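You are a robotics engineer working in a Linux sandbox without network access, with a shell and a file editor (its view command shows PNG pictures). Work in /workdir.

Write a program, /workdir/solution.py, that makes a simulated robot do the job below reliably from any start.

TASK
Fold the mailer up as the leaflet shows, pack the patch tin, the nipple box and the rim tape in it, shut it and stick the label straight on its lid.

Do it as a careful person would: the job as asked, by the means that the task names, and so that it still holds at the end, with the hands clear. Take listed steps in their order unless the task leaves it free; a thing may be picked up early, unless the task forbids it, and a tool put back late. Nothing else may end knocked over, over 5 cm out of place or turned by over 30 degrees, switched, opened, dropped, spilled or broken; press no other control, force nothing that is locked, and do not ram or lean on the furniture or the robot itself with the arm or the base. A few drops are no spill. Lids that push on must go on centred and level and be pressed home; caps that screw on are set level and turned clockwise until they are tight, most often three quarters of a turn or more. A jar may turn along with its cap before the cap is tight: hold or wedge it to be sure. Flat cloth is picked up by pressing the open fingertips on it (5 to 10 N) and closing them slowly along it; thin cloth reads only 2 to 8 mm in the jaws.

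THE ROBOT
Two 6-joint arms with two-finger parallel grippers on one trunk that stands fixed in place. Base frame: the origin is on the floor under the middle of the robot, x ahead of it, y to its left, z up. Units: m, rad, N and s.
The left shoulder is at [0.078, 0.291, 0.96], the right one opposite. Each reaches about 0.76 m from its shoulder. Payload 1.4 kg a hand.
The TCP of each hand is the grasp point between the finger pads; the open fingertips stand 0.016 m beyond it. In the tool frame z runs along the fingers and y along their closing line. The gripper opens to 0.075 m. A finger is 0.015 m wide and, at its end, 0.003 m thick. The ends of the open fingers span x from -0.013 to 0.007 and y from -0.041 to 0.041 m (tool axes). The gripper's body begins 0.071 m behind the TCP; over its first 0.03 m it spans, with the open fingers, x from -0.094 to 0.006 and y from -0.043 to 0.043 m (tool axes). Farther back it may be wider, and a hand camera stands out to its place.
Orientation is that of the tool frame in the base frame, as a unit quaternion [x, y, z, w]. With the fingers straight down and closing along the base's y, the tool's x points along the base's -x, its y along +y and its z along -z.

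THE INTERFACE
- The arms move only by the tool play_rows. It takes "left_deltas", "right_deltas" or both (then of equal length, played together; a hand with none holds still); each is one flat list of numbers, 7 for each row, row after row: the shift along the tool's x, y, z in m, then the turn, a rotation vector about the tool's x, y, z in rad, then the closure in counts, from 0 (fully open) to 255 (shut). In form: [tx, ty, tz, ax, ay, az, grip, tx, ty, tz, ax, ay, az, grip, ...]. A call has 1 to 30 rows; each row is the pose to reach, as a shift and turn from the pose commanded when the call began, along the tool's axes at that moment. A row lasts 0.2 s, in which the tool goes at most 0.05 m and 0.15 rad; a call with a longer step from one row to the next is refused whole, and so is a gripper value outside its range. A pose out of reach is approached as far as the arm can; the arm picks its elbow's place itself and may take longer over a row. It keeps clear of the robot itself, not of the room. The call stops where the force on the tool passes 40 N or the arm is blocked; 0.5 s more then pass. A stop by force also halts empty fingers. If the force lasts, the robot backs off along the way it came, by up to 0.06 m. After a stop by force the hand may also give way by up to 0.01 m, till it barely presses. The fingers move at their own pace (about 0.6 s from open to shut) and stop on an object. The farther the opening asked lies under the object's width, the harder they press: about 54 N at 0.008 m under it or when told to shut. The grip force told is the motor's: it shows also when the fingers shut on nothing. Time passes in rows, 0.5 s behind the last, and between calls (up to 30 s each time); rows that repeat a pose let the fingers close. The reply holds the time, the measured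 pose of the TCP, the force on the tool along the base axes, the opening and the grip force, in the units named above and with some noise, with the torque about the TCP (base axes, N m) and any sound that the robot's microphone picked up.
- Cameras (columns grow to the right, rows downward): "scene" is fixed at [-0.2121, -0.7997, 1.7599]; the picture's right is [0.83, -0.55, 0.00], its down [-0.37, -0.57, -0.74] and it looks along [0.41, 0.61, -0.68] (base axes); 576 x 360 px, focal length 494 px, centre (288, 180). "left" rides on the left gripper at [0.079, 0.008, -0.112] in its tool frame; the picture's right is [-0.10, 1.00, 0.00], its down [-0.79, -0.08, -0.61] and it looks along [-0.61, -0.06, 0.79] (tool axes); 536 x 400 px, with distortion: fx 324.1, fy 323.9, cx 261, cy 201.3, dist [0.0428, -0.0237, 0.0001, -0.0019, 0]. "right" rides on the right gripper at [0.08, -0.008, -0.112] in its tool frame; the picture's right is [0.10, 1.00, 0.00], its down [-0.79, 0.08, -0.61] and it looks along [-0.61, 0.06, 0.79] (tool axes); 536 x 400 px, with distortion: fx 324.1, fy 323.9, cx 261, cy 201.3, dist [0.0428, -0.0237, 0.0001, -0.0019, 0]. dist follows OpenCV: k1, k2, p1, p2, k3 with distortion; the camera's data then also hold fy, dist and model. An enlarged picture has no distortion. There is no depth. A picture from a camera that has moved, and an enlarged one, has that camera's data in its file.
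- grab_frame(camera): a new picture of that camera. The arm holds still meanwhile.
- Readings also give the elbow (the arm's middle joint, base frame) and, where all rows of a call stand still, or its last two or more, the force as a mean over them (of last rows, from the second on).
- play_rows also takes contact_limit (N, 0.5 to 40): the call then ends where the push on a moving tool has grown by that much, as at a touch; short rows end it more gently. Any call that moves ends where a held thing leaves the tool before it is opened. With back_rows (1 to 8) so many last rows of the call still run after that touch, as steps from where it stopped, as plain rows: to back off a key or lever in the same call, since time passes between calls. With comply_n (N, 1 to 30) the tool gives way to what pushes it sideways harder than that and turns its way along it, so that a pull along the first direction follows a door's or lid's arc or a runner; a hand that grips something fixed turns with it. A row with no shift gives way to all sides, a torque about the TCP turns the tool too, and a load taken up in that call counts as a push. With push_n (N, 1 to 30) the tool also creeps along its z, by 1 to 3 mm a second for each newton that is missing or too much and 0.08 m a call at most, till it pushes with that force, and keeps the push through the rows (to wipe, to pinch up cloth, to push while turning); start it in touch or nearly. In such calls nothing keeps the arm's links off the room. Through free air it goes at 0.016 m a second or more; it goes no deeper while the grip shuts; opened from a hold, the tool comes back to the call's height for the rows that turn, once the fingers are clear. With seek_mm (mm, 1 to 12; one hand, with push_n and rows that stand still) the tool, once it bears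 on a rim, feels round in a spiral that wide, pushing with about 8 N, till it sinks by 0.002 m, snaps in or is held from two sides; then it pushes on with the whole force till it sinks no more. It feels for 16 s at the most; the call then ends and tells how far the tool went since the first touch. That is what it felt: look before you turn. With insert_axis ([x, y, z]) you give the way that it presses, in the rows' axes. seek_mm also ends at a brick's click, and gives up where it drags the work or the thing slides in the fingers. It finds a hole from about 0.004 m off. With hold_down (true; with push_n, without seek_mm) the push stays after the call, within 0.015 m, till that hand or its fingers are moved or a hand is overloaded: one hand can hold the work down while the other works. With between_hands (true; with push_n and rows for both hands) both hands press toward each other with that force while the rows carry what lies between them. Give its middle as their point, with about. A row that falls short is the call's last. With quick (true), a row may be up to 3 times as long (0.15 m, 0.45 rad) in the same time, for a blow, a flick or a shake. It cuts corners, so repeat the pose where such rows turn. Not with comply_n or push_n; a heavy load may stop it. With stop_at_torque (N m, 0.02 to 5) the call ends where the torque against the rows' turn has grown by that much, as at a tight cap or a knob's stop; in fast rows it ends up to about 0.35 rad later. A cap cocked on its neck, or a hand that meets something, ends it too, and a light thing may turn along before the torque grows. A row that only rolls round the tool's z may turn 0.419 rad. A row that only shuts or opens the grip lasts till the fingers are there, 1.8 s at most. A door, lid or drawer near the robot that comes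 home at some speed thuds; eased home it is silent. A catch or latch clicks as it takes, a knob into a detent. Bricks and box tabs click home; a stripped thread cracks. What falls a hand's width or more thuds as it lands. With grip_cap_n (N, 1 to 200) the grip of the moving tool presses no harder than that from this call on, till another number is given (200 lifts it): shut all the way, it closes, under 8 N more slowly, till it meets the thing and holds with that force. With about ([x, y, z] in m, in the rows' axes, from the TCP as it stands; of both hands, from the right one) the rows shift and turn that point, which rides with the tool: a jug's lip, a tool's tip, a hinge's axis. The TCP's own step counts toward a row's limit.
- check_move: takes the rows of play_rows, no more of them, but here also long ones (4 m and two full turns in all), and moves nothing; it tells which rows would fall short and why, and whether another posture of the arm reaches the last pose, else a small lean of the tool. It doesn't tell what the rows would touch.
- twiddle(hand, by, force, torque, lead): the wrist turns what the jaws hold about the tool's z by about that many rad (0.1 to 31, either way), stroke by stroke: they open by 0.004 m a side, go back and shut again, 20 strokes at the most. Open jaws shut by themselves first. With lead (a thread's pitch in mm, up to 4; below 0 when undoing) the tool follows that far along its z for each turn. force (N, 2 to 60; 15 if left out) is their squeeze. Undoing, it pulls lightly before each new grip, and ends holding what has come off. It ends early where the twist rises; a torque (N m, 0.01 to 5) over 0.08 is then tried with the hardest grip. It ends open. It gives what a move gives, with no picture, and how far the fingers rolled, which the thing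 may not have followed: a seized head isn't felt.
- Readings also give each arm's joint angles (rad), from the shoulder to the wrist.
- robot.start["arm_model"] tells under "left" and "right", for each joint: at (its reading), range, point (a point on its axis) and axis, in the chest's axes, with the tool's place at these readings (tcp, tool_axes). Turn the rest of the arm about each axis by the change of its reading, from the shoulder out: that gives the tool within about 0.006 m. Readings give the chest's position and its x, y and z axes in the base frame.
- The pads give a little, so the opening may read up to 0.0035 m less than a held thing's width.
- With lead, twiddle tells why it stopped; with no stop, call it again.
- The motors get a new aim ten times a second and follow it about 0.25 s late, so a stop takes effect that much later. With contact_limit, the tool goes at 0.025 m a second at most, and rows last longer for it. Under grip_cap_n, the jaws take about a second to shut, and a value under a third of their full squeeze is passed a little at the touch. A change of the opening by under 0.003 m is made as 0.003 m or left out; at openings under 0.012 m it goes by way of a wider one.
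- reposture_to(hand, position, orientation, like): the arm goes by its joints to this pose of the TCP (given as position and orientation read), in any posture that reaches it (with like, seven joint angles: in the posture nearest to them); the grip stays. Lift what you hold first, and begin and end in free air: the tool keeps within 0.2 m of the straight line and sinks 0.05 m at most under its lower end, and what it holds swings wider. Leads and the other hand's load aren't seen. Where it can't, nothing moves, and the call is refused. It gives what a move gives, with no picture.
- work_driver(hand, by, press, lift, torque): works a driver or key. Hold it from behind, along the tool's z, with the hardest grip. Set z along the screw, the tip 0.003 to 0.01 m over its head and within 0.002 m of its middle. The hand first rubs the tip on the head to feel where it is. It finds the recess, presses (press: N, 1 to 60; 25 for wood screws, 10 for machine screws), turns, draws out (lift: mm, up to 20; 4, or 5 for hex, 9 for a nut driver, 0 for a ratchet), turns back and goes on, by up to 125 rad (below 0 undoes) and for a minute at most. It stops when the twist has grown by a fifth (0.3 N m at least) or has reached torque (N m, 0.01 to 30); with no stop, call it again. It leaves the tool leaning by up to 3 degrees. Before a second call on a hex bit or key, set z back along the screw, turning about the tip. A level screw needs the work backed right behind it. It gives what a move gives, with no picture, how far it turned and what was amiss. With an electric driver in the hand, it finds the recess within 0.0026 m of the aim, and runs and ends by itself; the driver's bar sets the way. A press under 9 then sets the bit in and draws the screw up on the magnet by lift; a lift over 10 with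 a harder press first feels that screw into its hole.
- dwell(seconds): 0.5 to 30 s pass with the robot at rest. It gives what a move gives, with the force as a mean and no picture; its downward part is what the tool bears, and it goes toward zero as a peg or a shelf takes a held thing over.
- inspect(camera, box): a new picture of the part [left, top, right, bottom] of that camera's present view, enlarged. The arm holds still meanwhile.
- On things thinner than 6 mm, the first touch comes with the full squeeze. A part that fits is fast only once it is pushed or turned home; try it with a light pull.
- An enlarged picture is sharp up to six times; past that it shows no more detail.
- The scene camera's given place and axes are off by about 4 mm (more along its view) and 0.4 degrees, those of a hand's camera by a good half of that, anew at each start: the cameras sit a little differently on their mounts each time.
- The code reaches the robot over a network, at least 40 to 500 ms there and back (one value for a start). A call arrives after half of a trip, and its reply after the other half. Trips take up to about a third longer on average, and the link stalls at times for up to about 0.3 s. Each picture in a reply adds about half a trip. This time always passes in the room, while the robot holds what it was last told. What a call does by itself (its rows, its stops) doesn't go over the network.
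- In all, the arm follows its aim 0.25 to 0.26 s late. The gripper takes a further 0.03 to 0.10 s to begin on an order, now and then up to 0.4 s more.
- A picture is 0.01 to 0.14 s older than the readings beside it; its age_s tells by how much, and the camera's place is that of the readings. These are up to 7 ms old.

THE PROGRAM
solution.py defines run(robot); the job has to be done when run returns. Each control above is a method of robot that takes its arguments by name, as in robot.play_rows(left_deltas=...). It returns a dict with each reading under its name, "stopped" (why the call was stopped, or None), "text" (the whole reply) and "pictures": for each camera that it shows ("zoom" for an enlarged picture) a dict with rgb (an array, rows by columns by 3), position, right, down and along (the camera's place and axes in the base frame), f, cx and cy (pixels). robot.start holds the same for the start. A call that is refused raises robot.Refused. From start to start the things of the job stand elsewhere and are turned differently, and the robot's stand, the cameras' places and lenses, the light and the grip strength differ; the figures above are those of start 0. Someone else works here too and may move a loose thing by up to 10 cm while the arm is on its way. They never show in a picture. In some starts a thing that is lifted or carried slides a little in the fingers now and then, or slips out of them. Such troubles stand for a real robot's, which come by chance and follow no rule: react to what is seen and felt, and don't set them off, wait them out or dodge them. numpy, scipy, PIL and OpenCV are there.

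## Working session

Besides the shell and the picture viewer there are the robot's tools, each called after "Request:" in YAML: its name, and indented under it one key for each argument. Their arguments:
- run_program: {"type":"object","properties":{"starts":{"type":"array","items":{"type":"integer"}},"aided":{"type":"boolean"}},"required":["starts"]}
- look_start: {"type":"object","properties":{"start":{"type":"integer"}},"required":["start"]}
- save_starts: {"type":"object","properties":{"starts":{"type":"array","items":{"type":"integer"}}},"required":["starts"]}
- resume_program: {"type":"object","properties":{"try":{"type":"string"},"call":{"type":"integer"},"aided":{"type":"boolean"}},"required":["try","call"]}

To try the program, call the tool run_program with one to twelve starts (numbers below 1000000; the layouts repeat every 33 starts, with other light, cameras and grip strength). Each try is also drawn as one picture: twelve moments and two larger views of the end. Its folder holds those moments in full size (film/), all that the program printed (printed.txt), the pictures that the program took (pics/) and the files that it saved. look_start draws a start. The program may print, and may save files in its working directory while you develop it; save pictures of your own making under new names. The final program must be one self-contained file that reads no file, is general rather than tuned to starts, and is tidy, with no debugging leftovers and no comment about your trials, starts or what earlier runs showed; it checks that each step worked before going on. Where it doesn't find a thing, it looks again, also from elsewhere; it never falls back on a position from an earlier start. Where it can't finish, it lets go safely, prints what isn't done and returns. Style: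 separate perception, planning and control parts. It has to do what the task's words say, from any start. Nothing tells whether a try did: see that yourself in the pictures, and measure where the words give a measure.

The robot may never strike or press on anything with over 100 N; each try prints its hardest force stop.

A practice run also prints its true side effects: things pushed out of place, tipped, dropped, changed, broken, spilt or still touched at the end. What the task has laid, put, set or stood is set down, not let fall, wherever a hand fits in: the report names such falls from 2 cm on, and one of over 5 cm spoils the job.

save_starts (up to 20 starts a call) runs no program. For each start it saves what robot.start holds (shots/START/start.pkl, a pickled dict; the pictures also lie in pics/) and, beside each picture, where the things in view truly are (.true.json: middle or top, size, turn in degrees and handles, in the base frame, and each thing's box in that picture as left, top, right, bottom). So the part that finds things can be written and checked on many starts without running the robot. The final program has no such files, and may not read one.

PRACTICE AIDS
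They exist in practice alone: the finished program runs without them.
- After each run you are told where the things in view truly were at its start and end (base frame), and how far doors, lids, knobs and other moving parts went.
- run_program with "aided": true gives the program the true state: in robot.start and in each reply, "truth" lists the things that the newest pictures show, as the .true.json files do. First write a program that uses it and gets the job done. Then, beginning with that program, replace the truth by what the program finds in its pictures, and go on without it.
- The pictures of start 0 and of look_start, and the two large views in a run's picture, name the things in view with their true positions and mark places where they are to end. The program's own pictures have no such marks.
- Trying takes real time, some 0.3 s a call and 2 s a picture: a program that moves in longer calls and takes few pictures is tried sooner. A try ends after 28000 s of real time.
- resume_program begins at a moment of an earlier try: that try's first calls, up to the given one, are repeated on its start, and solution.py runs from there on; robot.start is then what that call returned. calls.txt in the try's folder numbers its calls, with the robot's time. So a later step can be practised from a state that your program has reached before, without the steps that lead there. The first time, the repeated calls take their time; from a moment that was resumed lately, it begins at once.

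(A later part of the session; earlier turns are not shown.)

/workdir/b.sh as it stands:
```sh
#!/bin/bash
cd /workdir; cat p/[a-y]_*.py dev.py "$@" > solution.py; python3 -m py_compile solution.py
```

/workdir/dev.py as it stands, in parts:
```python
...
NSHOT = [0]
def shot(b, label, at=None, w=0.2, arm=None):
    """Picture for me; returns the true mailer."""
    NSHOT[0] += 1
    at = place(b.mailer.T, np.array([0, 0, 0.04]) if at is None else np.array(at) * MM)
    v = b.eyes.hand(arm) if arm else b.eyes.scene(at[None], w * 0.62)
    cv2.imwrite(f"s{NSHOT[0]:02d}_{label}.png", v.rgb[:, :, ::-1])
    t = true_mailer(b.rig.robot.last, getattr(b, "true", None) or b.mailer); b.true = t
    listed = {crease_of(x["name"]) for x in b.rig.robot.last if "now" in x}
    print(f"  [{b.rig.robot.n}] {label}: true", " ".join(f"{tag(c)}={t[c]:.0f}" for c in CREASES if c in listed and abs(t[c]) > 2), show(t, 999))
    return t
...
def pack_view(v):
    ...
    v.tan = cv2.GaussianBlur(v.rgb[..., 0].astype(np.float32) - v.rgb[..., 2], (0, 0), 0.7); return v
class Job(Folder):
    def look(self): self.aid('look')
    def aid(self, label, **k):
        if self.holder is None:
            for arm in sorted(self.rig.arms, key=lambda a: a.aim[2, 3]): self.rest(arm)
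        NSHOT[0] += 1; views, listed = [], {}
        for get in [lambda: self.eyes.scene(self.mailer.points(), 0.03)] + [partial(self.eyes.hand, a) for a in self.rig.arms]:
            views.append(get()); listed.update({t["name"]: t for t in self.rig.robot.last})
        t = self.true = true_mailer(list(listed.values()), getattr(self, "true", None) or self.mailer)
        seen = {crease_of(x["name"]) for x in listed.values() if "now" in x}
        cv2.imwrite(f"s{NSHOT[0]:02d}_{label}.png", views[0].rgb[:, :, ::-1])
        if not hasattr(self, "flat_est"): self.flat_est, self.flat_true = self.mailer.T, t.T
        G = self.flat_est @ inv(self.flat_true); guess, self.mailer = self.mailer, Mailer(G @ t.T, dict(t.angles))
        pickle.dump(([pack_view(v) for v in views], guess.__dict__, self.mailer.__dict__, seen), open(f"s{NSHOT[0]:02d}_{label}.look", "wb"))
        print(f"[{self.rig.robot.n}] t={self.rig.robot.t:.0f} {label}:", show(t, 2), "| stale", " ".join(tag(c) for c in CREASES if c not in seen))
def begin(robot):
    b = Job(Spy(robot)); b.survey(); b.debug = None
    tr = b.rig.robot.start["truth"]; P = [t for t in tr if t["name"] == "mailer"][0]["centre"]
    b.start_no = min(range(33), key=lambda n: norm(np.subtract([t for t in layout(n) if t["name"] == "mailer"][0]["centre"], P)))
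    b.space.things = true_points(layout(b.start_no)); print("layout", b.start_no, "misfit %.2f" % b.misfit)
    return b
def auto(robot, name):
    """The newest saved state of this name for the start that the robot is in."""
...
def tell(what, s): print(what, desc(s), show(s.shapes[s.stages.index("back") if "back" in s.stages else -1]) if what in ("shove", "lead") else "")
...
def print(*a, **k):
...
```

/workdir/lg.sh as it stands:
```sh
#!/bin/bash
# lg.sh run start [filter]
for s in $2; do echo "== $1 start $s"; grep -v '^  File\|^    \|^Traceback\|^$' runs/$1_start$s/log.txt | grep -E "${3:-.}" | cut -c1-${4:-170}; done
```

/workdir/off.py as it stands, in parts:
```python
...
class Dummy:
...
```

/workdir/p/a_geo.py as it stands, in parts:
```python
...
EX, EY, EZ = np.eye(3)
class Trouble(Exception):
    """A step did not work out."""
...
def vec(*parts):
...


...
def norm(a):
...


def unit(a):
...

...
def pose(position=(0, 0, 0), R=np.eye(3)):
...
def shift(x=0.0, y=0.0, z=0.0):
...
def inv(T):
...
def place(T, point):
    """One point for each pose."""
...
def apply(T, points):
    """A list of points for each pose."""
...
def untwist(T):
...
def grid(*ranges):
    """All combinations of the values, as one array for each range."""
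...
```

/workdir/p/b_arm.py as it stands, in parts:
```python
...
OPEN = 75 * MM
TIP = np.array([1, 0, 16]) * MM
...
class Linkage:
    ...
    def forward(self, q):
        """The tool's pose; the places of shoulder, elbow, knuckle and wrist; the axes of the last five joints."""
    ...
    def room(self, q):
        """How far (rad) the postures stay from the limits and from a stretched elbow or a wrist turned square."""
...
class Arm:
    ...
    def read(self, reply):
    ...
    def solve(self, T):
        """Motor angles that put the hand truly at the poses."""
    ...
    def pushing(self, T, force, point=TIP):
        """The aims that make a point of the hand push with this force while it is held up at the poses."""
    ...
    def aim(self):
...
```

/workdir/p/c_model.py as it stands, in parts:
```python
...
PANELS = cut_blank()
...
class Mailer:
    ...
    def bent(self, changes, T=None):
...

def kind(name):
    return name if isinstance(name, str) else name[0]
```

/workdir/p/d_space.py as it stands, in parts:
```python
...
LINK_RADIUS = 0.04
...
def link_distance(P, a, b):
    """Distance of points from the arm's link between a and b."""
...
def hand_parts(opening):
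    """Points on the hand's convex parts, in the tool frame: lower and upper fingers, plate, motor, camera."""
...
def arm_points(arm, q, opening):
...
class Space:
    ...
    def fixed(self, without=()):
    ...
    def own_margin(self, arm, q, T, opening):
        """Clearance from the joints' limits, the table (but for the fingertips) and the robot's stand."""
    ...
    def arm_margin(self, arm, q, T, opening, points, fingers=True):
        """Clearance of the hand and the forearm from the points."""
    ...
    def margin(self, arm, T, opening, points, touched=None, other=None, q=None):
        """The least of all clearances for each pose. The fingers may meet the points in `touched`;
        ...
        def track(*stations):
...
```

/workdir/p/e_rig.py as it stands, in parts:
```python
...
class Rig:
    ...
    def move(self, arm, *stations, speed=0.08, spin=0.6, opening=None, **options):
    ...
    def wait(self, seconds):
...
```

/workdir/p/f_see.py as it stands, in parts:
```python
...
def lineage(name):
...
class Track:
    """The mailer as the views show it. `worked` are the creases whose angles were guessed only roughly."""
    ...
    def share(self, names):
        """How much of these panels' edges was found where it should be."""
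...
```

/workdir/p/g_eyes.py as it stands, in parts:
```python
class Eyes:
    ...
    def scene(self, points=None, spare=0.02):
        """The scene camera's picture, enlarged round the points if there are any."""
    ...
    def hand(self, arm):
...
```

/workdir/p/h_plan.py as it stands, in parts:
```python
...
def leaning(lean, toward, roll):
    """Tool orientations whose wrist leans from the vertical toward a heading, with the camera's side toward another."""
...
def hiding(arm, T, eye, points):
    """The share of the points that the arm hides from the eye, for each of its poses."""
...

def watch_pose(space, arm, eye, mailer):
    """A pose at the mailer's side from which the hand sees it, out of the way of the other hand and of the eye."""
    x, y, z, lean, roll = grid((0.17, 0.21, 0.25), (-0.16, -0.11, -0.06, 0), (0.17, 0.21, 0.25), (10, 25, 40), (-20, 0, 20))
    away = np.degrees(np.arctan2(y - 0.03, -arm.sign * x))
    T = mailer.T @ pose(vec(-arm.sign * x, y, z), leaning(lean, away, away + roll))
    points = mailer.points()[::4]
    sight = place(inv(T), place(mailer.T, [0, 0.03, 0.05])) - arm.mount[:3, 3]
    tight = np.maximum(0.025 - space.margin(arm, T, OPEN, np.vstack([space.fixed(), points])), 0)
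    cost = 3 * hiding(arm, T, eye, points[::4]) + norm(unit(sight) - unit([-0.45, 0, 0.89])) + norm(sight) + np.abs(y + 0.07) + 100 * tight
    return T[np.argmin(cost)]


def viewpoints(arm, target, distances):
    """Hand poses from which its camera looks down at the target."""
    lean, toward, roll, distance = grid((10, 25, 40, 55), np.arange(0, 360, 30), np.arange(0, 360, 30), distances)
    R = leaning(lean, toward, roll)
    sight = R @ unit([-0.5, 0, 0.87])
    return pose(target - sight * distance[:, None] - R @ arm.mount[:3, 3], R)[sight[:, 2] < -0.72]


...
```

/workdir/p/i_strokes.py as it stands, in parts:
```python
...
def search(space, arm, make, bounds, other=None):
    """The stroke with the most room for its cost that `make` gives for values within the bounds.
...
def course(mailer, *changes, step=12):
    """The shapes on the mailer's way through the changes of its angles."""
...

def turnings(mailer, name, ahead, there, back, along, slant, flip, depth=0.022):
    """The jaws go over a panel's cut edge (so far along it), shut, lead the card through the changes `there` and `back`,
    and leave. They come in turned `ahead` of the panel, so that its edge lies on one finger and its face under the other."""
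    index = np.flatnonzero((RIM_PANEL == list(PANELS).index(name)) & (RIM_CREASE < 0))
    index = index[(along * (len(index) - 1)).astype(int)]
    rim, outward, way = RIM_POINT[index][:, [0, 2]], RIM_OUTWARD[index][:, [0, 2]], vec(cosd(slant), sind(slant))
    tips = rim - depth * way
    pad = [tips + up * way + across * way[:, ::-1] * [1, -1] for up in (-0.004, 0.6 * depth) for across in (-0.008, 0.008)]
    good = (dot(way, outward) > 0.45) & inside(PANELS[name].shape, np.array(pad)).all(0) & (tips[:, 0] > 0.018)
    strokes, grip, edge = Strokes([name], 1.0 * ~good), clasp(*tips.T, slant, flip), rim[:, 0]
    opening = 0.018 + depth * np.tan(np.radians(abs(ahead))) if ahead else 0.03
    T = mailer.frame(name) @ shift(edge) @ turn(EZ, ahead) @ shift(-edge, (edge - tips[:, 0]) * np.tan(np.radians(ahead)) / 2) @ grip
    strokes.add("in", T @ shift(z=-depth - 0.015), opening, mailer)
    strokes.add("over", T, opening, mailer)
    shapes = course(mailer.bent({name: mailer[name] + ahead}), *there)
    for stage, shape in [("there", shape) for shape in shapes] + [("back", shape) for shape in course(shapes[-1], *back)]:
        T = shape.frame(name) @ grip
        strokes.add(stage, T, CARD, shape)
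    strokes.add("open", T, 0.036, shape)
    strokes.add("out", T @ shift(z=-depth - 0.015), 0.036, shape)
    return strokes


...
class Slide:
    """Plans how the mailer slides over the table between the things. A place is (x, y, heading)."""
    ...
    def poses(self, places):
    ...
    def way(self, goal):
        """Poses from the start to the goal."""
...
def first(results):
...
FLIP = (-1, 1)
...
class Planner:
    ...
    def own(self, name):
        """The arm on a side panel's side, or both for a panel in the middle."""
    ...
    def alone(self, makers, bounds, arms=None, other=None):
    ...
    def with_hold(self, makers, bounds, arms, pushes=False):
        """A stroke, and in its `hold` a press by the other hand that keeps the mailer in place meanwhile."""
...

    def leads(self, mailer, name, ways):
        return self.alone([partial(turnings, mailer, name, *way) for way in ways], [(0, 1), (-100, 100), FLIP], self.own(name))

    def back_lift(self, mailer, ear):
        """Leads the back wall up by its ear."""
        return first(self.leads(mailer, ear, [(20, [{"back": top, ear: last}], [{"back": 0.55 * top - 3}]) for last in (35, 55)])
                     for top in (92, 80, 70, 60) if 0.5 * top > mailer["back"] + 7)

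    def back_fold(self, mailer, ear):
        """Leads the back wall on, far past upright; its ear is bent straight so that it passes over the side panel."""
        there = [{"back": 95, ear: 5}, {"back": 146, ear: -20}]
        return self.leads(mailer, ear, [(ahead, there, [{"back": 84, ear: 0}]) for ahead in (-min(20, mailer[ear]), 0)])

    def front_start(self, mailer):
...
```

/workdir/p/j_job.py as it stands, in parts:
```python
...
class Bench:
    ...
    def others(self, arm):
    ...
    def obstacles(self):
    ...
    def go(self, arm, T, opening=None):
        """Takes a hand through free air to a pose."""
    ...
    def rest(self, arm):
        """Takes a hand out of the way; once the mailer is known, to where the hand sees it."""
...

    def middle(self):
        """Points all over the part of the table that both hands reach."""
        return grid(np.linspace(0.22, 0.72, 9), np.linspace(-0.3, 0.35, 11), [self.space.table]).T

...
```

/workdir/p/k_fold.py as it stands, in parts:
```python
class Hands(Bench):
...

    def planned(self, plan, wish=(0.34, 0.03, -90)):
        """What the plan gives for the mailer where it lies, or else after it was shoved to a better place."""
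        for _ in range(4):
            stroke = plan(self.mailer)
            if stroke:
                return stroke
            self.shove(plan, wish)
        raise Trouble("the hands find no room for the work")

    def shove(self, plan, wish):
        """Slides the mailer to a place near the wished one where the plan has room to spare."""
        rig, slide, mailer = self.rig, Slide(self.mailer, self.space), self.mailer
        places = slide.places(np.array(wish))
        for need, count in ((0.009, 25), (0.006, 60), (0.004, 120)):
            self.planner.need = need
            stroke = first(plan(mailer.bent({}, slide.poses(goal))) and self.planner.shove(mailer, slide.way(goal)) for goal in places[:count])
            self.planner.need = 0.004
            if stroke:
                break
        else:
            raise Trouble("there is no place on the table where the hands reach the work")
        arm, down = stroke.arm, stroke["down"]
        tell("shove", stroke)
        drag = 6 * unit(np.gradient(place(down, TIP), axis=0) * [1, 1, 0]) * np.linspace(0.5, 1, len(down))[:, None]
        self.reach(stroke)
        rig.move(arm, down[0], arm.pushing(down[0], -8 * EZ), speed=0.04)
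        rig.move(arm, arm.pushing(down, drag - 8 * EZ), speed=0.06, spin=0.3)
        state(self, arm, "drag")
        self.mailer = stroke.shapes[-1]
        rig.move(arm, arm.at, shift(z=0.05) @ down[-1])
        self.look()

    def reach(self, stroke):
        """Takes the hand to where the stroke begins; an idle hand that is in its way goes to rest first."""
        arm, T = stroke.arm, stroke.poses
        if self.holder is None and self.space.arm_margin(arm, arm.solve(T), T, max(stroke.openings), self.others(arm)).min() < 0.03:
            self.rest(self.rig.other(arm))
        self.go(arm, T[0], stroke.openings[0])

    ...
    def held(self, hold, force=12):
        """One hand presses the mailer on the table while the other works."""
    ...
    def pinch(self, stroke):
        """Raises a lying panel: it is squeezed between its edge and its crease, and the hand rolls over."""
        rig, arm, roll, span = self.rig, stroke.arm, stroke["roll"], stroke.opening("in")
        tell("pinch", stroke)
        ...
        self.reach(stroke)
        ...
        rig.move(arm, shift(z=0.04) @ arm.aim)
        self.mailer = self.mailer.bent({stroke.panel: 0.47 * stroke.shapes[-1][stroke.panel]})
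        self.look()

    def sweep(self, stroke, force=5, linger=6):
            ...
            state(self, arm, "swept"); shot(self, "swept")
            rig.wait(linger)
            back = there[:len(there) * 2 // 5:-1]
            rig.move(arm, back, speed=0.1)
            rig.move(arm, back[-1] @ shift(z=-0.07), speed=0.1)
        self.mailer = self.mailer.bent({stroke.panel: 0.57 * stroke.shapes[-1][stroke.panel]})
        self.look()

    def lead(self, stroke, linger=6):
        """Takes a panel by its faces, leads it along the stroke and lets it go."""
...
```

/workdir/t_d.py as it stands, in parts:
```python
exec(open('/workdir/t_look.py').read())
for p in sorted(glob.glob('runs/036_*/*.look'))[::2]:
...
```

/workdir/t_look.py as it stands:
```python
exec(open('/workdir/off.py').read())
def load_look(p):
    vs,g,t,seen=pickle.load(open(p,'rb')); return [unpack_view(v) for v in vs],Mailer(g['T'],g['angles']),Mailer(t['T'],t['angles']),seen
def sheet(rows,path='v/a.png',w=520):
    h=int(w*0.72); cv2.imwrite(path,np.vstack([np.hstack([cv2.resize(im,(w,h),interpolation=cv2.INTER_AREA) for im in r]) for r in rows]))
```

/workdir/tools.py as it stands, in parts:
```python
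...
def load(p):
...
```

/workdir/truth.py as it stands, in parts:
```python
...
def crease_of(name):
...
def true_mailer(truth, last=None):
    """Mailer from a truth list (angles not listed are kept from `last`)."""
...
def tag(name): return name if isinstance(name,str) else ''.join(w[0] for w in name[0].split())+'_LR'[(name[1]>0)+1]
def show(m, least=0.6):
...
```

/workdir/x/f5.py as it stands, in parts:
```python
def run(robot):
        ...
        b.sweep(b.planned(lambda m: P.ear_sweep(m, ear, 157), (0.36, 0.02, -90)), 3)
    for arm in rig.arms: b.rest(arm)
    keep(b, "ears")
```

```bash
cd /workdir && python3 - <<'E'
s=open('p/i_strokes.py').read()
s=s.replace('''def turnings(mailer, name, ahead, there, back, along, slant, flip, depth=0.022):
    """The jaws go over a panel's cut edge (so far along it), shut, lead the card through the changes `there` and `back`,
''','''def turnings(mailer, name, ahead, there, back, along, slant, flip, depth=0.022):
    """The jaws go over a panel's cut edge (so far along it), shut, lead the card through the shapes `there` and `back`,
''')
s=s.replace('''    shapes = course(mailer.bent({name: mailer[name] + ahead}), *there)
    for stage, shape in [("there", shape) for shape in shapes] + [("back", shape) for shape in course(shapes[-1], *back)]:
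''','''    for stage, shape in [("there", shape) for shape in there] + [("back", shape) for shape in back]:
''')
s=s.replace('''    def leads(self, mailer, name, ways):
        return self.alone([partial(turnings, mailer, name, *way) for way in ways], [(0, 1), (-100, 100), FLIP], self.own(name))
''','''    def leads(self, mailer, name, ways):
        """Each way is an angle ahead and the changes there and back."""
        makers = []
        for ahead, there, back in ways:
            shapes = course(mailer.bent({name: mailer[name] + ahead}), *there)
            makers.append(partial(turnings, mailer, name, ahead, shapes, course(shapes[-1], *back)))
        return self.alone(makers, [(0, 1), (-100, 100), FLIP], self.own(name))

    def carry(self, mailer, way):
        """Slides the mailer along by its front wall."""
        shapes = [mailer.bent({}, T) for T in way]
        return self.alone([partial(turnings, mailer, "front", 0, shapes, shapes[-1:])], [(0, 1), (-45, 45), FLIP])
''')
open('p/i_strokes.py','w').write(s)

s=open('p/k_fold.py').read()
a=s.index('    def planned('); e=s.index('    def reach(')
s=s[:a]+'''    def planned(self, plan, wish=(0.34, 0.03, -90)):
        """What the plan gives for the mailer where it lies, or else after it was moved to a better place."""
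        for _ in range(4):
            stroke = plan(self.mailer)
            if stroke:
                return stroke
            self.relocate(plan, np.array(wish))
        raise Trouble("the hands find no room for the work")

    def relocate(self, plan, wish):
        """Slides the mailer to a place near the wished one where the plan has room to spare."""
        mailer, planner, slide = self.mailer, self.planner, Slide(self.mailer, self.space)
        how, work = (planner.carry, partial(self.lead, linger=0)) if mailer["front"] > 60 else (planner.shove, self.shove)
        places = slide.places(wish)
        for need, count in ((0.009, 25), (0.006, 60), (0.004, 120)):
            planner.need = need
            stroke = first(plan(mailer.bent({}, slide.poses(goal))) and how(mailer, slide.way(goal)) for goal in places[:count])
            planner.need = 0.004
            if stroke:
                return work(stroke)
        raise Trouble("there is no place on the table where the hands reach the work")

    def shove(self, stroke):
        """Presses on the flat card and drags it along."""
        rig, arm, down = self.rig, stroke.arm, stroke["down"]
        tell("shove", stroke)
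        drag = 6 * unit(np.gradient(place(down, TIP), axis=0) * [1, 1, 0]) * np.linspace(0.5, 1, len(down))[:, None]
        self.reach(stroke)
        rig.move(arm, down[0], arm.pushing(down[0], -8 * EZ), speed=0.04)
        rig.move(arm, arm.pushing(down, drag - 8 * EZ), speed=0.06, spin=0.3)
        self.mailer = stroke.shapes[-1]
        rig.move(arm, arm.at, shift(z=0.05) @ down[-1])
        self.look()

'''+s[e:]
s=s.replace('''        rig.wait(linger)
        rig.move(arm, stroke["back"], speed=0.1)
''','''        if linger:
            rig.wait(linger)
            rig.move(arm, stroke["back"], speed=0.1)
''')
s=s.replace('''0.47 * stroke.shapes[-1][stroke.panel]})
        self.look()''','''sprung(stroke.shapes[-1][stroke.panel])})
        self.look(stroke.panel)''')
s=s.replace('''0.57 * stroke.shapes[-1][stroke.panel]})
        self.look()''','''sprung(stroke.shapes[-1][stroke.panel])})
        self.look(stroke.panel)''')
s=s.replace('''        self.mailer = stroke.shapes[-1]
        self.look()''','''        self.mailer = stroke.shapes[-1]
        self.look(*lineage(stroke.panel))''')
open('p/k_fold.py','w').write(s)

s=open('p/c_model.py').read()
s=s.replace('def kind(name):','''def sprung(angle):
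    """The angle to which a crease springs back from its deepest fold."""
    return max(0.0, 0.65 * angle - 9)


def kind(name):''')
open('p/c_model.py','w').write(s)

s=open('p/h_plan.py').read()
a=s.index('def watch_pose('); e=s.index('def viewpoints(')
s=s[:a]+'''def watch_pose(space, arm, eye, mailer):
    """A pose at the mailer's side from which the hand sees it, out of the way of the other hand and of the eye."""
    x, y, z, lean, roll = grid((-0.15, -0.1, -0.05, 0), (0.19, 0.23, 0.27), (0.17, 0.21, 0.25), (0, 12, 24, 36), (-20, 0, 20))
    away, middle = np.degrees(np.arctan2(arm.sign * y, x - 0.01)), place(mailer.T, [0, 0.01, 0.05])
    T = pose(mailer.T[:3, 3] + vec(x, arm.sign * y, z), leaning(lean, away, away + roll))
    points, sight = mailer.points()[::4], place(inv(T), middle) - arm.mount[:3, 3]
    tight = np.maximum(0.025 - space.margin(arm, T, OPEN, np.vstack([space.fixed(), points])), 0)
    cost = 3 * hiding(arm, T, eye, points[::4]) + 3 * norm(unit(sight) - unit([-0.43, 0, 0.9])) + norm(sight) + np.abs(x + 0.07)
    return T[np.argmin(cost + 100 * tight + 10 * (0.13 - arm.sign * T[:, 1, 3]).clip(0))]


'''+s[e:]
open('p/h_plan.py','w').write(s)

s=open('p/j_job.py').read()
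s=s.replace('''    def middle(self):''','''    def look(self, *worked):
        """Measures the mailer anew; `worked` are the creases that were bent since the last look."""
        for arm in sorted(self.rig.arms, key=lambda arm: arm.aim[2, 3]):
            self.rest(arm)
        self.views = [self.eyes.scene(self.mailer.points(), 0.03)] + [self.eyes.hand(arm) for arm in self.rig.arms]
        self.track = Track(self.mailer, self.views, worked)
        self.mailer = self.track.mailer

    def middle(self):''')
open('p/j_job.py','w').write(s)

s=open('dev.py').read()
a=s.index('class Job(Folder):'); e=s.index('def begin(')
s=s[:a]+'''class Job(Folder):
    def look(self, *worked):
        spy, guess = self.rig.robot, self.mailer; spy.truth = {}
        super().look(*worked); NSHOT[0] += 1
        cv2.imwrite(f"s{NSHOT[0]:02d}_look.png", self.views[0].rgb[:, :, ::-1])
        true = {crease_of(x["name"]): x["now"] for x in spy.truth.values() if "now" in x and x["name"].startswith("mailer")}
        pickle.dump(([pack_view(v) for v in self.views], guess.__dict__, self.mailer.__dict__, true, worked), open(f"s{NSHOT[0]:02d}_look.look", "wb"))
        wrong = {c: v for c, v in true.items() if abs(v - self.mailer[c]) > 4}
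        print(f"[{spy.n}] t={spy.t:.0f} s{NSHOT[0]}:", show(self.mailer, 3), "%.2f" % self.track.share(PANELS), "WRONG " + " ".join(f"{tag(c)}={v:.0f}" for c, v in wrong.items()) if wrong else "")
        if AID: self.mailer = self.mailer.bent(true)
        self.views = self.track = None
AID = True
'''+s[e:]
s=s.replace('''    t = true_mailer(b.rig.robot.last, getattr(b, "true", None) or b.mailer); b.true = t
''','''    t = true_mailer(b.rig.robot.last, b.mailer)
''')
open('dev.py','w').write(s)
s=open('t_look.py').read()
s=s.replace("vs,g,t,seen=pickle.load(open(p,'rb'));","vs,g,t,*seen=pickle.load(open(p,'rb'));")
open('t_look.py','w').write(s)
E
cat > x/g2.py <<'E'

@guarded
def run(robot):
    b = auto(robot, "front"); rig = b.rig; P = b.planner; L, R = rig.arms; rnd = np.random.default_rng(1)
    b.look()
    b.relocate(lambda m: True, np.array([0.34, 0.03, -90]))
    for low in (72, 60, 48):
        m = b.mailer; shapes = course(m, {"front": low}); back = course(shapes[-1], {"front": (m["front"] + low) / 2 + 3})
        s = P.with_hold([partial(turnings, m, "front", 0, shapes, back)], [(0, 1), (-45, 45), FLIP], [L])
        look, b.look = b.look, lambda *a: None
        with b.held(s.hold): b.lead(s, 1)
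        del b.look; b.look("front")
    data = []
    for k in range(8):
        A, B = (L, R) if k % 2 else (R, L)
        b.rest(B)
        while True:
            T = pose(vec(rnd.uniform(0.25, 0.42), rnd.uniform(-0.1, 0.12) * A.sign, rnd.uniform(0.87, 0.92)), leaning(rnd.uniform(0, 35), rnd.uniform(0, 360), rnd.uniform(0, 360)))
            if b.space.margin(A, T, OPEN, b.obstacles(), other=b.others(A)) > 0.025: break
        b.go(A, T, OPEN); n = 0; others = arm_points(A, A.q, OPEN)
        while n < 22:
            T = pose(vec(rnd.uniform(0.2, 0.45), rnd.uniform(-0.2, 0.1) * B.sign, rnd.uniform(0.76, 0.95)), leaning(rnd.uniform(0, 45), rnd.uniform(0, 360), rnd.uniform(0, 360)))
            q = np.linspace(B.aim_q, B.solve(T), 31)[1:]
            if B.linkage.room(q).min() < 0.05 or b.space.own_margin(B, q, B.true(q), OPEN).min() < 0.005: continue
            d = b.space.arm_margin(B, q, B.true(q), OPEN, others)
            if d.min() > 0.0: continue
            lo, hi = max(0, np.argmax(d < 0.07) - 1), np.argmax(d < 0.0)
            q = np.linspace(q[lo], q[hi], 30); n += 1
            steps = untwist(inv(B.linkage.forward(B.aim_q)[0]) @ B.linkage.forward(q)[0])
            try: r = rig.robot.check_move(**{B.side + "_deltas": np.c_[steps, np.full(30, 255 * (1 - B.opening / OPEN))].ravel().tolist()})
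            except rig.robot.Refused as e: print("refused", e); continue
            data.append((B.side, q, B.opening, A.q, r["text"]))
        b.rest(A)
    pickle.dump(data, open("meet.dat", "wb")); print(data[0][-1])
E
./b.sh x/g2.py; grep SAVED runs/036_start6/log.txt
```

```text
SAVED cal after call 40 t=67
SAVED front after call 69 t=123
```

Request:
resume_program:
  try: "036_start6"
  call: 69
  aided: true

```text
start 6: the program ran to its end; ended at 185 s after 38 calls; force stops 0; side effects: none; picture: runs/037_start6/film.png
truly, at the start (base frame, m): mailer middle [0.436, -0.002, 0.731], turned -57.0 degrees; patch tin middle [0.351, -0.472, 0.742], turned 160.0 degrees; mailer inside top [0.44, 0.001, 0.733], turned -57.0 degrees; nipple box middle [0.378, -0.405, 0.742], turned 151.0 degrees; rim tape middle [0.412, -0.339, 0.742], turned 156.0 degrees; label middle [0.45, 0.326, 0.805], turned -84.0 degrees; blue nipple driver middle [0.462, 0.49, 0.796], turned -90.0 degrees; rim plug middle [0.353, 0.476, 0.752], turned -90.0 degrees; rim plug middle [0.353, 0.512, 0.752], turned -90.0 degrees; driver holder middle [0.46, 0.49, 0.753], turned -90.0 degrees; rim plug middle [0.353, 0.548, 0.752], turned -90.0 degrees; label feeder middle [0.487, 0.33, 0.767], turned -84.0 degrees; plug rack middle [0.335, 0.53, 0.741], turned -90.0 degrees; rim plug middle [0.353, 0.584, 0.752], turned -90.0 degrees; spares tray middle [0.381, -0.404, 0.736], turned 156.0 degrees; front wheel middle [0.455, 0.745, 0.93], turned -90.0 degrees
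truly, at the end (base frame, m): mailer middle [0.351, 0.034, 0.732], turned -90.0 degrees; patch tin middle [0.351, -0.472, 0.742], turned 160.0 degrees; mailer inside top [0.355, 0.034, 0.733], turned -90.0 degrees; nipple box middle [0.378, -0.405, 0.742], turned 151.0 degrees; rim tape middle [0.412, -0.339, 0.742], turned 156.0 degrees; label middle [0.45, 0.326, 0.805], turned -84.0 degrees; mailer right back ear middle [0.443, -0.077, 0.732], turned to 0.1 degrees (shut 90.0, open 0.0); mailer back wall middle [0.445, 0.034, 0.732], turned to -0.0 degrees (shut 90.0, open 0.0); mailer front wall middle [0.288, 0.034, 0.767], turned to 79.8 degrees (shut 90.0, open 0.0); mailer left front ear middle [0.287, 0.144, 0.766], turned to -4.2 degrees (shut 90.0, open 0.0); mailer right lid wing middle [0.535, -0.071, 0.732], turned to 0.1 degrees (shut 90.0, open 0.0); mailer right outer wall middle [0.351, -0.091, 0.732], turned to 0.0 degrees (shut 90.0, open 0.0); mailer lid middle [0.536, 0.034, 0.732], turned to 0.0 degrees (shut 90.0, open 0.0); mailer right wall top middle [0.351, -0.131, 0.732], turned to -0.0 degrees (shut 90.0, open 0.0); mailer left outer wall middle [0.351, 0.159, 0.732], turned to 0.3 degrees (shut 90.0, open 0.0); mailer right front ear middle [0.287, -0.076, 0.766], turned to -4.2 degrees (shut 90.0, open 0.0)
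truly, parts that move: mailer right front ear turns from 90 (shut) to 0 (open) degrees: -0 at the start, -16.9 to -0 on the way, -4.2 at the end; mailer right inner wall turns from 90 (shut) to 0 (open) degrees: 0 at the start, 0 to 0 on the way, -0 at the end; mailer right wall top turns from 90 (shut) to 0 (open) degrees: 0 at the start, 0 to 0 on the way, -0 at the end; mailer front wall turns from 90 (shut) to 0 (open) degrees: 0 at the start, 0 to 144.2 on the way, 79.8 at the end; mailer left inner wall turns from 90 (shut) to 0 (open) degrees: 0 at the start, 0 to 0 on the way, -0 at the end; mailer left outer wall turns from 90 (shut) to 0 (open) degrees: -0 at the start, -0 to 0.3 on the way, 0.3 at the end; mailer left wall top turns from 90 (shut) to 0 (open) degrees: 0 at the start, 0 to 0 on the way, 0 at the end; mailer left front ear turns from 90 (shut) to 0 (open) degrees: -0 at the start, -4.2 to -0 on the way, -4.2 at the end
FAILED Trouble('the left hand was stopped on its way: out of reach')
real 57 s, cpu 6 s
```

```bash
cd /workdir && ./lg.sh 037 6 . 400
```

```text
== 037 start 6
from /workdir/runs/036_start6/front.pkl
[74] t=127 s1: at 433.5,-3.3,33.5 front=82 feL=-4 0.84 
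lead left front [0.745, 12, 0.01] room 42 at 340.0,30.0,0.0 front=84 lid=1 flap=-1 feR=-4 beR=1 oR=1 feL=-4 wL=-1
  [77] shut l tip [-33.9 -61.4  49.9] aim-at [ 0.3 -0.2  1. ] F [0.7 0.2 2.5] w 2.6 sq 32
  [78] led l tip [-137.5  -88.7   50.7] aim-at [-3.8 -4.   0.2] F [3.7 0.  2.8] w 2.6 sq 32
  [79] led: true front=83 feR=-4 feL=-4 at 351.2,33.8,0.0 
[86] t=143 s3: at 348.6,30.4,0.6 front=81 feR=-3 0.86 
hold right base [-0.029, 0.065, 120, 0.726, -0.666] room 18 
lead left front [0.745, 12, 0.01] room 38 at 348.6,30.4,0.6 front=72 lid=2 flap=-2 feR=-4 feL=-4 wL=-1
  [91] shut l tip [-34.2 -63.1  50.8] aim-at [ 0.7 -0.2 -0.1] F [-2.3 -1.5  0.1] w 2.6 sq 32
  [92] led l tip [-34.9 -71.9  48.8] aim-at [ 1.4 -0.6 -0.2] F [ 1.1 -1.   4.8] w 2.6 sq 32
  [93] led: true front=72 feR=-4 feL=-4 at 351.4,33.7,0.1 
[103] t=173 s5: at 348.7,30.6,0.6 front=78 0.85 
hold right base [0.058, 0.086, 115, 0.639, -1] room 19 
lead left front [0.69, -24, 0.351] room 11 at 348.7,30.6,0.6 front=60 lid=2 flap=-2 feR=-4 feL=-4 wL=-1
  [106] TEXT left hand out of reach, approached as far as the arm can: row 8 (row 8: the arm would meet the other arm; short by 0.004 m and 0.017 rad)
<run_path>.Trouble: the left hand was stopped on its way: out of reach
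```

```bash
cd /workdir && python3 - <<'E'
s=open('x/g2.py').read()
a=s.index('    b.look()'); e=s.index('    data = []')
s=s[:a]+"    for arm in rig.arms: b.rest(arm)\n"+s[e:]
s=s.replace("        b.go(A, T, OPEN); n = 0;","        try: b.go(A, T, OPEN)\n        except Trouble: pass\n        n = 0;").replace("        b.rest(A)\n","        pickle.dump(data, open('meet.dat', 'wb')); b.rest(A)\n").replace("> 0.025: break","> 0.02 and b.space.arm_margin(A, A.solve(T), T, OPEN, b.others(A)) > 0.07: break").replace("while n < 22","while n < 30")
open('x/g2.py','w').write(s)
E
./b.sh x/g2.py
```

```text
(no output)
```

Request:
resume_program:
  try: "036_start6"
  call: 69
  aided: true

```text
start 6: the program ran to its end; ended at 193 s after 258 calls; force stops 0; side effects: none; picture: runs/038_start6/film.png
truly, at the start (base frame, m): mailer middle [0.436, -0.002, 0.731], turned -57.0 degrees; patch tin middle [0.351, -0.472, 0.742], turned 160.0 degrees; mailer inside top [0.44, 0.001, 0.733], turned -57.0 degrees; nipple box middle [0.378, -0.405, 0.742], turned 151.0 degrees; rim tape middle [0.412, -0.339, 0.742], turned 156.0 degrees; label middle [0.45, 0.326, 0.805], turned -84.0 degrees; blue nipple driver middle [0.462, 0.49, 0.796], turned -90.0 degrees; rim plug middle [0.353, 0.476, 0.752], turned -90.0 degrees; rim plug middle [0.353, 0.512, 0.752], turned -90.0 degrees; driver holder middle [0.46, 0.49, 0.753], turned -90.0 degrees; rim plug middle [0.353, 0.548, 0.752], turned -90.0 degrees; label feeder middle [0.487, 0.33, 0.767], turned -84.0 degrees; plug rack middle [0.335, 0.53, 0.741], turned -90.0 degrees; rim plug middle [0.353, 0.584, 0.752], turned -90.0 degrees; spares tray middle [0.381, -0.404, 0.736], turned 156.0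 degrees; front wheel middle [0.455, 0.745, 0.93], turned -90.0 degrees
truly, at the end (base frame, m): mailer middle [0.436, -0.001, 0.732], turned -57.0 degrees; patch tin middle [0.351, -0.472, 0.742], turned 160.0 degrees; mailer inside top [0.44, 0.001, 0.733], turned -57.0 degrees; nipple box middle [0.378, -0.405, 0.742], turned 151.0 degrees; rim tape middle [0.412, -0.339, 0.742], turned 156.0 degrees; label middle [0.45, 0.326, 0.805], turned -84.0 degrees; mailer left inner wall middle [0.325, 0.17, 0.732], turned to -0.0 degrees (shut 90.0, open 0.0); mailer right front ear middle [0.444, -0.127, 0.766], turned to -4.2 degrees (shut 90.0, open 0.0); mailer left front ear middle [0.325, 0.057, 0.766], turned to -4.2 degrees (shut 90.0, open 0.0); mailer left wall top middle [0.347, 0.137, 0.732], turned to 0.0 degrees (shut 90.0, open 0.0); mailer left outer wall middle [0.368, 0.103, 0.732], turned to -0.0 degrees (shut 90.0, open 0.0); mailer front wall middle [0.386, -0.034, 0.767], turned to 84.3 degrees (shut 90.0, open 0.0); mailer right wall top middle [0.526, -0.14, 0.732], turned to 0.0 degrees (shut 90.0, open 0.0); mailer left back ear middle [0.453, 0.141, 0.732], turned to 0.0 degrees (shut 90.0, open 0.0); spares tray middle [0.381, -0.404, 0.736], turned 156.0 degrees; mailer right inner wall middle [0.547, -0.173, 0.732], turned to -0.0 degrees (shut 90.0, open 0.0)
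truly, parts that move: mailer right front ear turns from 90 (shut) to 0 (open) degrees: -4.2 at the start, -4.2 to -4.2 on the way, -4.2 at the end; mailer right wall top turns from 90 (shut) to 0 (open) degrees: 0 at the start, 0 to 0 on the way, 0 at the end; mailer left front ear turns from 90 (shut) to 0 (open) degrees: -4.2 at the start, -4.2 to -4.2 on the way, -4.2 at the end; mailer right inner wall turns from 90 (shut) to 0 (open) degrees: -0 at the start, -0 to -0 on the way, -0 at the end; mailer right outer wall turns from 90 (shut) to 0 (open) degrees: 0 at the start, 0 to 0 on the way, 0 at the end; mailer left wall top turns from 90 (shut) to 0 (open) degrees: 0 at the start, 0 to 0 on the way, 0 at the end; mailer front wall turns from 90 (shut) to 0 (open) degrees: 84.3 at the start, 84.3 to 84.3 on the way, 84.3 at the end; mailer left inner wall turns from 90 (shut) to 0 (open) degrees: -0 at the start, -0 to -0 on the way, -0 at the end
real 50 s, cpu 4 s
```

```bash
cd /workdir && ./lg.sh 038 6 . 600; python3 - <<'E'
import pickle,re,collections
d=pickle.load(open('/workdir/runs/038_start6/meet.dat','rb')); print(len(d))
for x in d[1:4]: print(x[-1][:700]); print()
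print(collections.Counter(re.sub(r'[\d.]+','#',m) for x in d for m in re.findall(r'row \d+: ([^;)]*)',x[-1])))
E
```

```text
== 038 start 6
from /workdir/runs/036_start6/front.pkl
left hand would fall short: row 24, 25, 26, 27, 28, 29, 30 (row 24: the arm would meet the other arm; short by 0.005 m and 0.017 rad; no clear posture reaches the last pose from here; it does with the tool turned by [-0.192, 0.175, -0.035] rad about the base axes)
240
left hand would fall short: row 28, 29, 30 (row 28: the arm would meet the other arm; short by 0.005 m and 0.035 rad; no clear posture reaches the last pose from here; it does with the tool turned by [-0.122, -0.227, 0.052] rad about the base axes)

every row is in reach

left hand would fall short: row 17, 18, 19, 20, 21, 22, 23, 24, 25, 26, 27, 28, 29, 30 (row 17: the arm would meet the other arm; short by 0.005 m and 0.035 rad; no clear posture reaches the last pose from here)

Counter({'the arm would meet the other arm': 96})
```

```bash
cd /workdir && cat > t_meet.py <<'E'
exec(open('/workdir/t_c.py').read())
import re
d=pickle.load(open('runs/038_start6/meet.dat','rb'))
names=['upper','fore','knuck','motor','plate','cam','fing']
def parts(arm,q,op):
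    T,j,_=arm.linkage.forward(q); hp=hand_parts(op)
    return [np.linspace(j[0],j[1],27),np.linspace(j[1],j[2],27),np.linspace(j[2],j[3],8),np.linspace(j[3],place(T,[-0.044,0,-0.1]),12),
        apply(T,grid(np.linspace(-.094,.006,9),np.linspace(-1,1,9)*max(.043,op/2+.024),(-.062,-.088)).T),apply(T,grid(np.linspace(0,.099,8),(-.02,.02),(-.104,-.136)).T),apply(T,np.vstack(hp[:4]))]
def dists(B,qb,ob,A,qa):
    pb,pa=parts(B,qb,ob),parts(A,qa,OPEN); return np.array([[norm(x[:,None]-y[None]).min() for y in pa] for x in pb])
hit,free=[],[]
for side,q,op,qa,text in d:
    B,A=(L,R) if side=='left' else (R,L); m=re.search(r'row (\d+): the arm would meet.*?short by ([\d.]+) m',text)
    step=norm(np.diff(B.linkage.forward(q)[0][:,:3,3],axis=0)).mean()
    if m:
        k=int(m[1])-1; j=k-int(np.ceil(float(m[2])/step))
        if k>0: hit.append(dists(B,q[k],op,A,qa))
        if j>0: free.append(dists(B,q[j-1],op,A,qa))
    elif 'every row' in text: free.append(dists(B,q[-1],op,A,qa))
hit,free=np.array(hit),np.array(free); print(len(hit),len(free))
from scipy.optimize import minimize
def f(r):
    g=lambda D:(D-r[:,None]-r[None]).min((1,2))
    return (np.maximum(g(hit),0)**1.5).sum()*4+(np.maximum(-g(free),0)**1.5).sum()+0.02*((r-r0)**2).sum()
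r0=np.array([.05,.05,.05,.04,.01,.01,.01]); r=minimize(f,r0,method='Powell').x; print(dict(zip(names,r.round(3))))
g=lambda D:(D-r[:,None]-r[None]); 
for lab,D,sg in (('hit',hit,-1),('free',free,1)):
    G=g(D); v=G.min((1,2))
    print(lab,[(names[G[i].argmin()//7],names[G[i].argmin()%7],round(v[i]*1e3)) for i in np.argsort(sg*v)[:14]])
import collections
G=g(hit); c=collections.defaultdict(list)
for x,h in zip(G,hit): c[tuple(sorted((names[x.argmin()//7],names[x.argmin()%7])))].append(round(h.ravel()[x.argmin()]*1e3))
for k,v in c.items(): print(k,sorted(v))
E
python3 t_meet.py
```

```text
96 240
{'upper': np.float64(0.05), 'fore': np.float64(0.073), 'knuck': np.float64(0.058), 'motor': np.float64(0.024), 'plate': np.float64(0.002), 'cam': np.float64(-0.023), 'fing': np.float64(0.003)}
hit [('plate', 'knuck', 24), ('fing', 'plate', 23), ('plate', 'knuck', 22), ('knuck', 'fore', 19), ('fing', 'plate', 17), ('knuck', 'fore', 15), ('fing', 'plate', 10), ('fing', 'plate', 9), ('fore', 'fore', 7), ('fore', 'fore', 6), ('fing', 'fing', 6), ('plate', 'plate', 4), ('plate', 'knuck', 4), ('fore', 'knuck', 4)]
free [('fore', 'fore', -49), ('plate', 'fore', -33), ('plate', 'knuck', -23), ('fing', 'knuck', -23), ('plate', 'fore', -21), ('fing', 'knuck', -21), ('fing', 'knuck', -20), ('plate', 'fore', -20), ('plate', 'fore', -20), ('fing', 'knuck', -19), ('fing', 'fore', -18), ('plate', 'knuck', -17), ('fing', 'knuck', -17), ('fing', 'knuck', -16)]
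('fore', 'fore') [88, 115, 130, 132, 134, 143, 144, 145, 145, 147, 148, 150, 153, 154]
('fing', 'knuck') [32, 33, 35, 38, 39, 39, 40, 43, 48, 51, 52, 54, 56, 56]
('fore', 'knuck') [123, 125, 126, 132, 132, 135, 147, 151]
('fore', 'plate') [36, 44, 46, 50, 50, 51, 51, 51, 55, 57, 61, 61, 65, 71, 77]
('knuck', 'plate') [32, 34, 36, 38, 39, 40, 41, 42, 47, 48, 48, 50, 52, 53, 53, 54, 54, 54, 56, 57, 58, 59, 59, 64, 82, 84]
('fing', 'fore') [48]
('fing', 'plate') [3, 4, 6, 6, 6, 7, 7, 7, 14, 16, 22, 29]
('cam', 'knuck') [32]
('plate', 'plate') [5, 6, 8]
('fing', 'fing') [8, 13]
```

```bash
cd /workdir && cat > t_meet.py <<'E'
exec(open('/workdir/t_c.py').read())
import re,collections
from scipy.optimize import least_squares
d=pickle.load(open('runs/038_start6/meet.dat','rb'))
S=[]
for side,q,op,qa,text in d:
    B,A=(L,R) if side=='left' else (R,L); m=re.search(r'row (\d+): the arm would meet.*?short by ([\d.]+) m',text)
    step=norm(np.diff(B.linkage.forward(q)[0][:,:3,3],axis=0)).mean()
    if m:
        k=int(m[1])-1; j=k-int(np.ceil(float(m[2])/step))
        if k>0: S.append((1,B,q[k],op,A,qa))
        if j>0: S.append((-1,B,q[j-1],op,A,qa))
    elif 'every row' in text: S.append((-1,B,q[-1],op,A,qa))
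sg=np.array([s[0] for s in S])
def frames(arm,q):
    T,j,w=arm.linkage.forward(q); out=[]
    for a,b_,n in ((j[0],j[1],w[0]),(j[1],j[2],w[0]),(j[2],j[3],w[0]),(j[3],j[3]+w[4],np.cross(w[3],w[4]))):
        x=unit(b_-a); out.append(pose(a,np.stack([x,np.cross(x,n),n],1)))
    return out+[T]
FB=np.array([frames(s[1],s[2]) for s in S]); FA=np.array([frames(s[4],s[5]) for s in S]); print(L.linkage.links,L.linkage.wrist)
def segd(a,b_,c,e):
    t=np.linspace(0,1,16)[:,None]; P=a[:,None]+t*(b_-a)[:,None]; return (link_distance(P,c,e)+LINK_RADIUS).min(1)
names=['upper','fore','elbow','knuck','wrist']; FR=[0,1,1,2,3]
x0=np.array([[0,0,0,.264,0,0,.04],[.014,.058,0,.252,0,0,.04],[0,0,0,.014,.058,0,.04],[0,0,0,.07,0,0,.04],[0,0,0,.05,0,0,.035]])
def hp(op): return np.vstack([grid(np.linspace(-.094,.006,5),np.linspace(-1,1,5)*max(.043,op/2+.024),(-.062,-.088)).T,grid(np.linspace(0,.099,4),(-.02,.02),(-.104,-.136)).T,np.vstack(hand_parts(op)[:4])])
HB=np.array([apply(F[4],hp(s[3])) for F,s in zip(FB,S)]); HA=apply(FA[:,4],hp(OPEN)); HH=norm(HB[:,:,None]-HA[:,None]).min((1,2))-0.012
def G(x):
    x=x.reshape(-1,7); E=lambda F:[(place(F[:,f],c[:3]),place(F[:,f],c[3:6])) for f,c in zip(FR,x)]; eb,ea=E(FB),E(FA); out=np.zeros((len(S),6,6))
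    for i in range(5):
        for j in range(5): out[:,i,j]=segd(*eb[i],*ea[j])-x[i,6]-x[j,6]
        out[:,i,5]=link_distance(HA,*eb[i]).min(1)+LINK_RADIUS-x[i,6]; out[:,5,i]=link_distance(HB,*ea[i]).min(1)+LINK_RADIUS-x[i,6]
    out[:,5,5]=HH; return out
def res(x): return np.r_[np.maximum(sg*G(x).min((1,2)),0),0.1*(x-x0.ravel())]
for x in (x0.ravel(),least_squares(res,x0.ravel(),loss='soft_l1',f_scale=0.004,max_nfev=30).x):
    print((x.reshape(-1,7)*1e3).round()); g=G(x); v=g.min((1,2)); N=names+['hand']
    for lab,s_ in (('hit',1),('free',-1)):
        I=np.flatnonzero(sg==s_); print(lab,[(N[g[i].argmin()//6],N[g[i].argmin()%6],round(v[i]*1e3)) for i in I[np.argsort(-s_*v[I])[:12]]])
E
python3 t_meet.py
```

```text
[0.264 0.252 0.074] [-0.044 -0.    -0.166]
[[  0.   0.   0. 264.   0.   0.  40.]
 [ 14.  58.   0. 252.   0.   0.  40.]
 [  0.   0.   0.  14.  58.   0.  40.]
 [  0.   0.   0.  70.   0.   0.  40.]
 [  0.   0.   0.  50.   0.   0.  35.]]
hit [('hand', 'knuck', 45), ('hand', 'hand', 41), ('hand', 'hand', 38), ('hand', 'knuck', 31), ('hand', 'knuck', 26), ('hand', 'knuck', 24), ('hand', 'hand', 20), ('hand', 'hand', 20), ('wrist', 'hand', 18), ('hand', 'knuck', 17), ('hand', 'hand', 17), ('hand', 'hand', 17)]
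free [('hand', 'hand', -11), ('wrist', 'hand', -11), ('hand', 'hand', -11), ('hand', 'hand', -10), ('hand', 'hand', -10), ('hand', 'hand', -10), ('hand', 'hand', -10), ('hand', 'hand', -10), ('hand', 'hand', -10), ('hand', 'hand', -9), ('hand', 'hand', -9), ('hand', 'hand', -9)]
[[  0.   0.   0. 264.   0.   0.  40.]
 [ 14.  58.  -1. 263.   6.  -1.  46.]
 [  0.  -0.  -0.  14.  58.  -0.  40.]
 [ -5.   4.  17.  78.  79.   4.  27.]
 [ -2.  -2.  -9.  48.  -0.  -1.  29.]]
hit [('knuck', 'knuck', 10), ('knuck', 'knuck', 8), ('hand', 'hand', 3), ('hand', 'knuck', 2), ('hand', 'hand', 2), ('hand', 'hand', 2), ('hand', 'knuck', 1), ('knuck', 'fore', 1), ('hand', 'knuck', 1), ('hand', 'hand', 1), ('knuck', 'knuck', 1), ('fore', 'hand', 1)]
free [('knuck', 'hand', -11), ('hand', 'hand', -11), ('hand', 'hand', -11), ('hand', 'hand', -10), ('hand', 'hand', -10), ('hand', 'hand', -10), ('hand', 'hand', -10), ('hand', 'hand', -10), ('hand', 'hand', -10), ('hand', 'hand', -9), ('hand', 'hand', -9), ('hand', 'hand', -9)]
```

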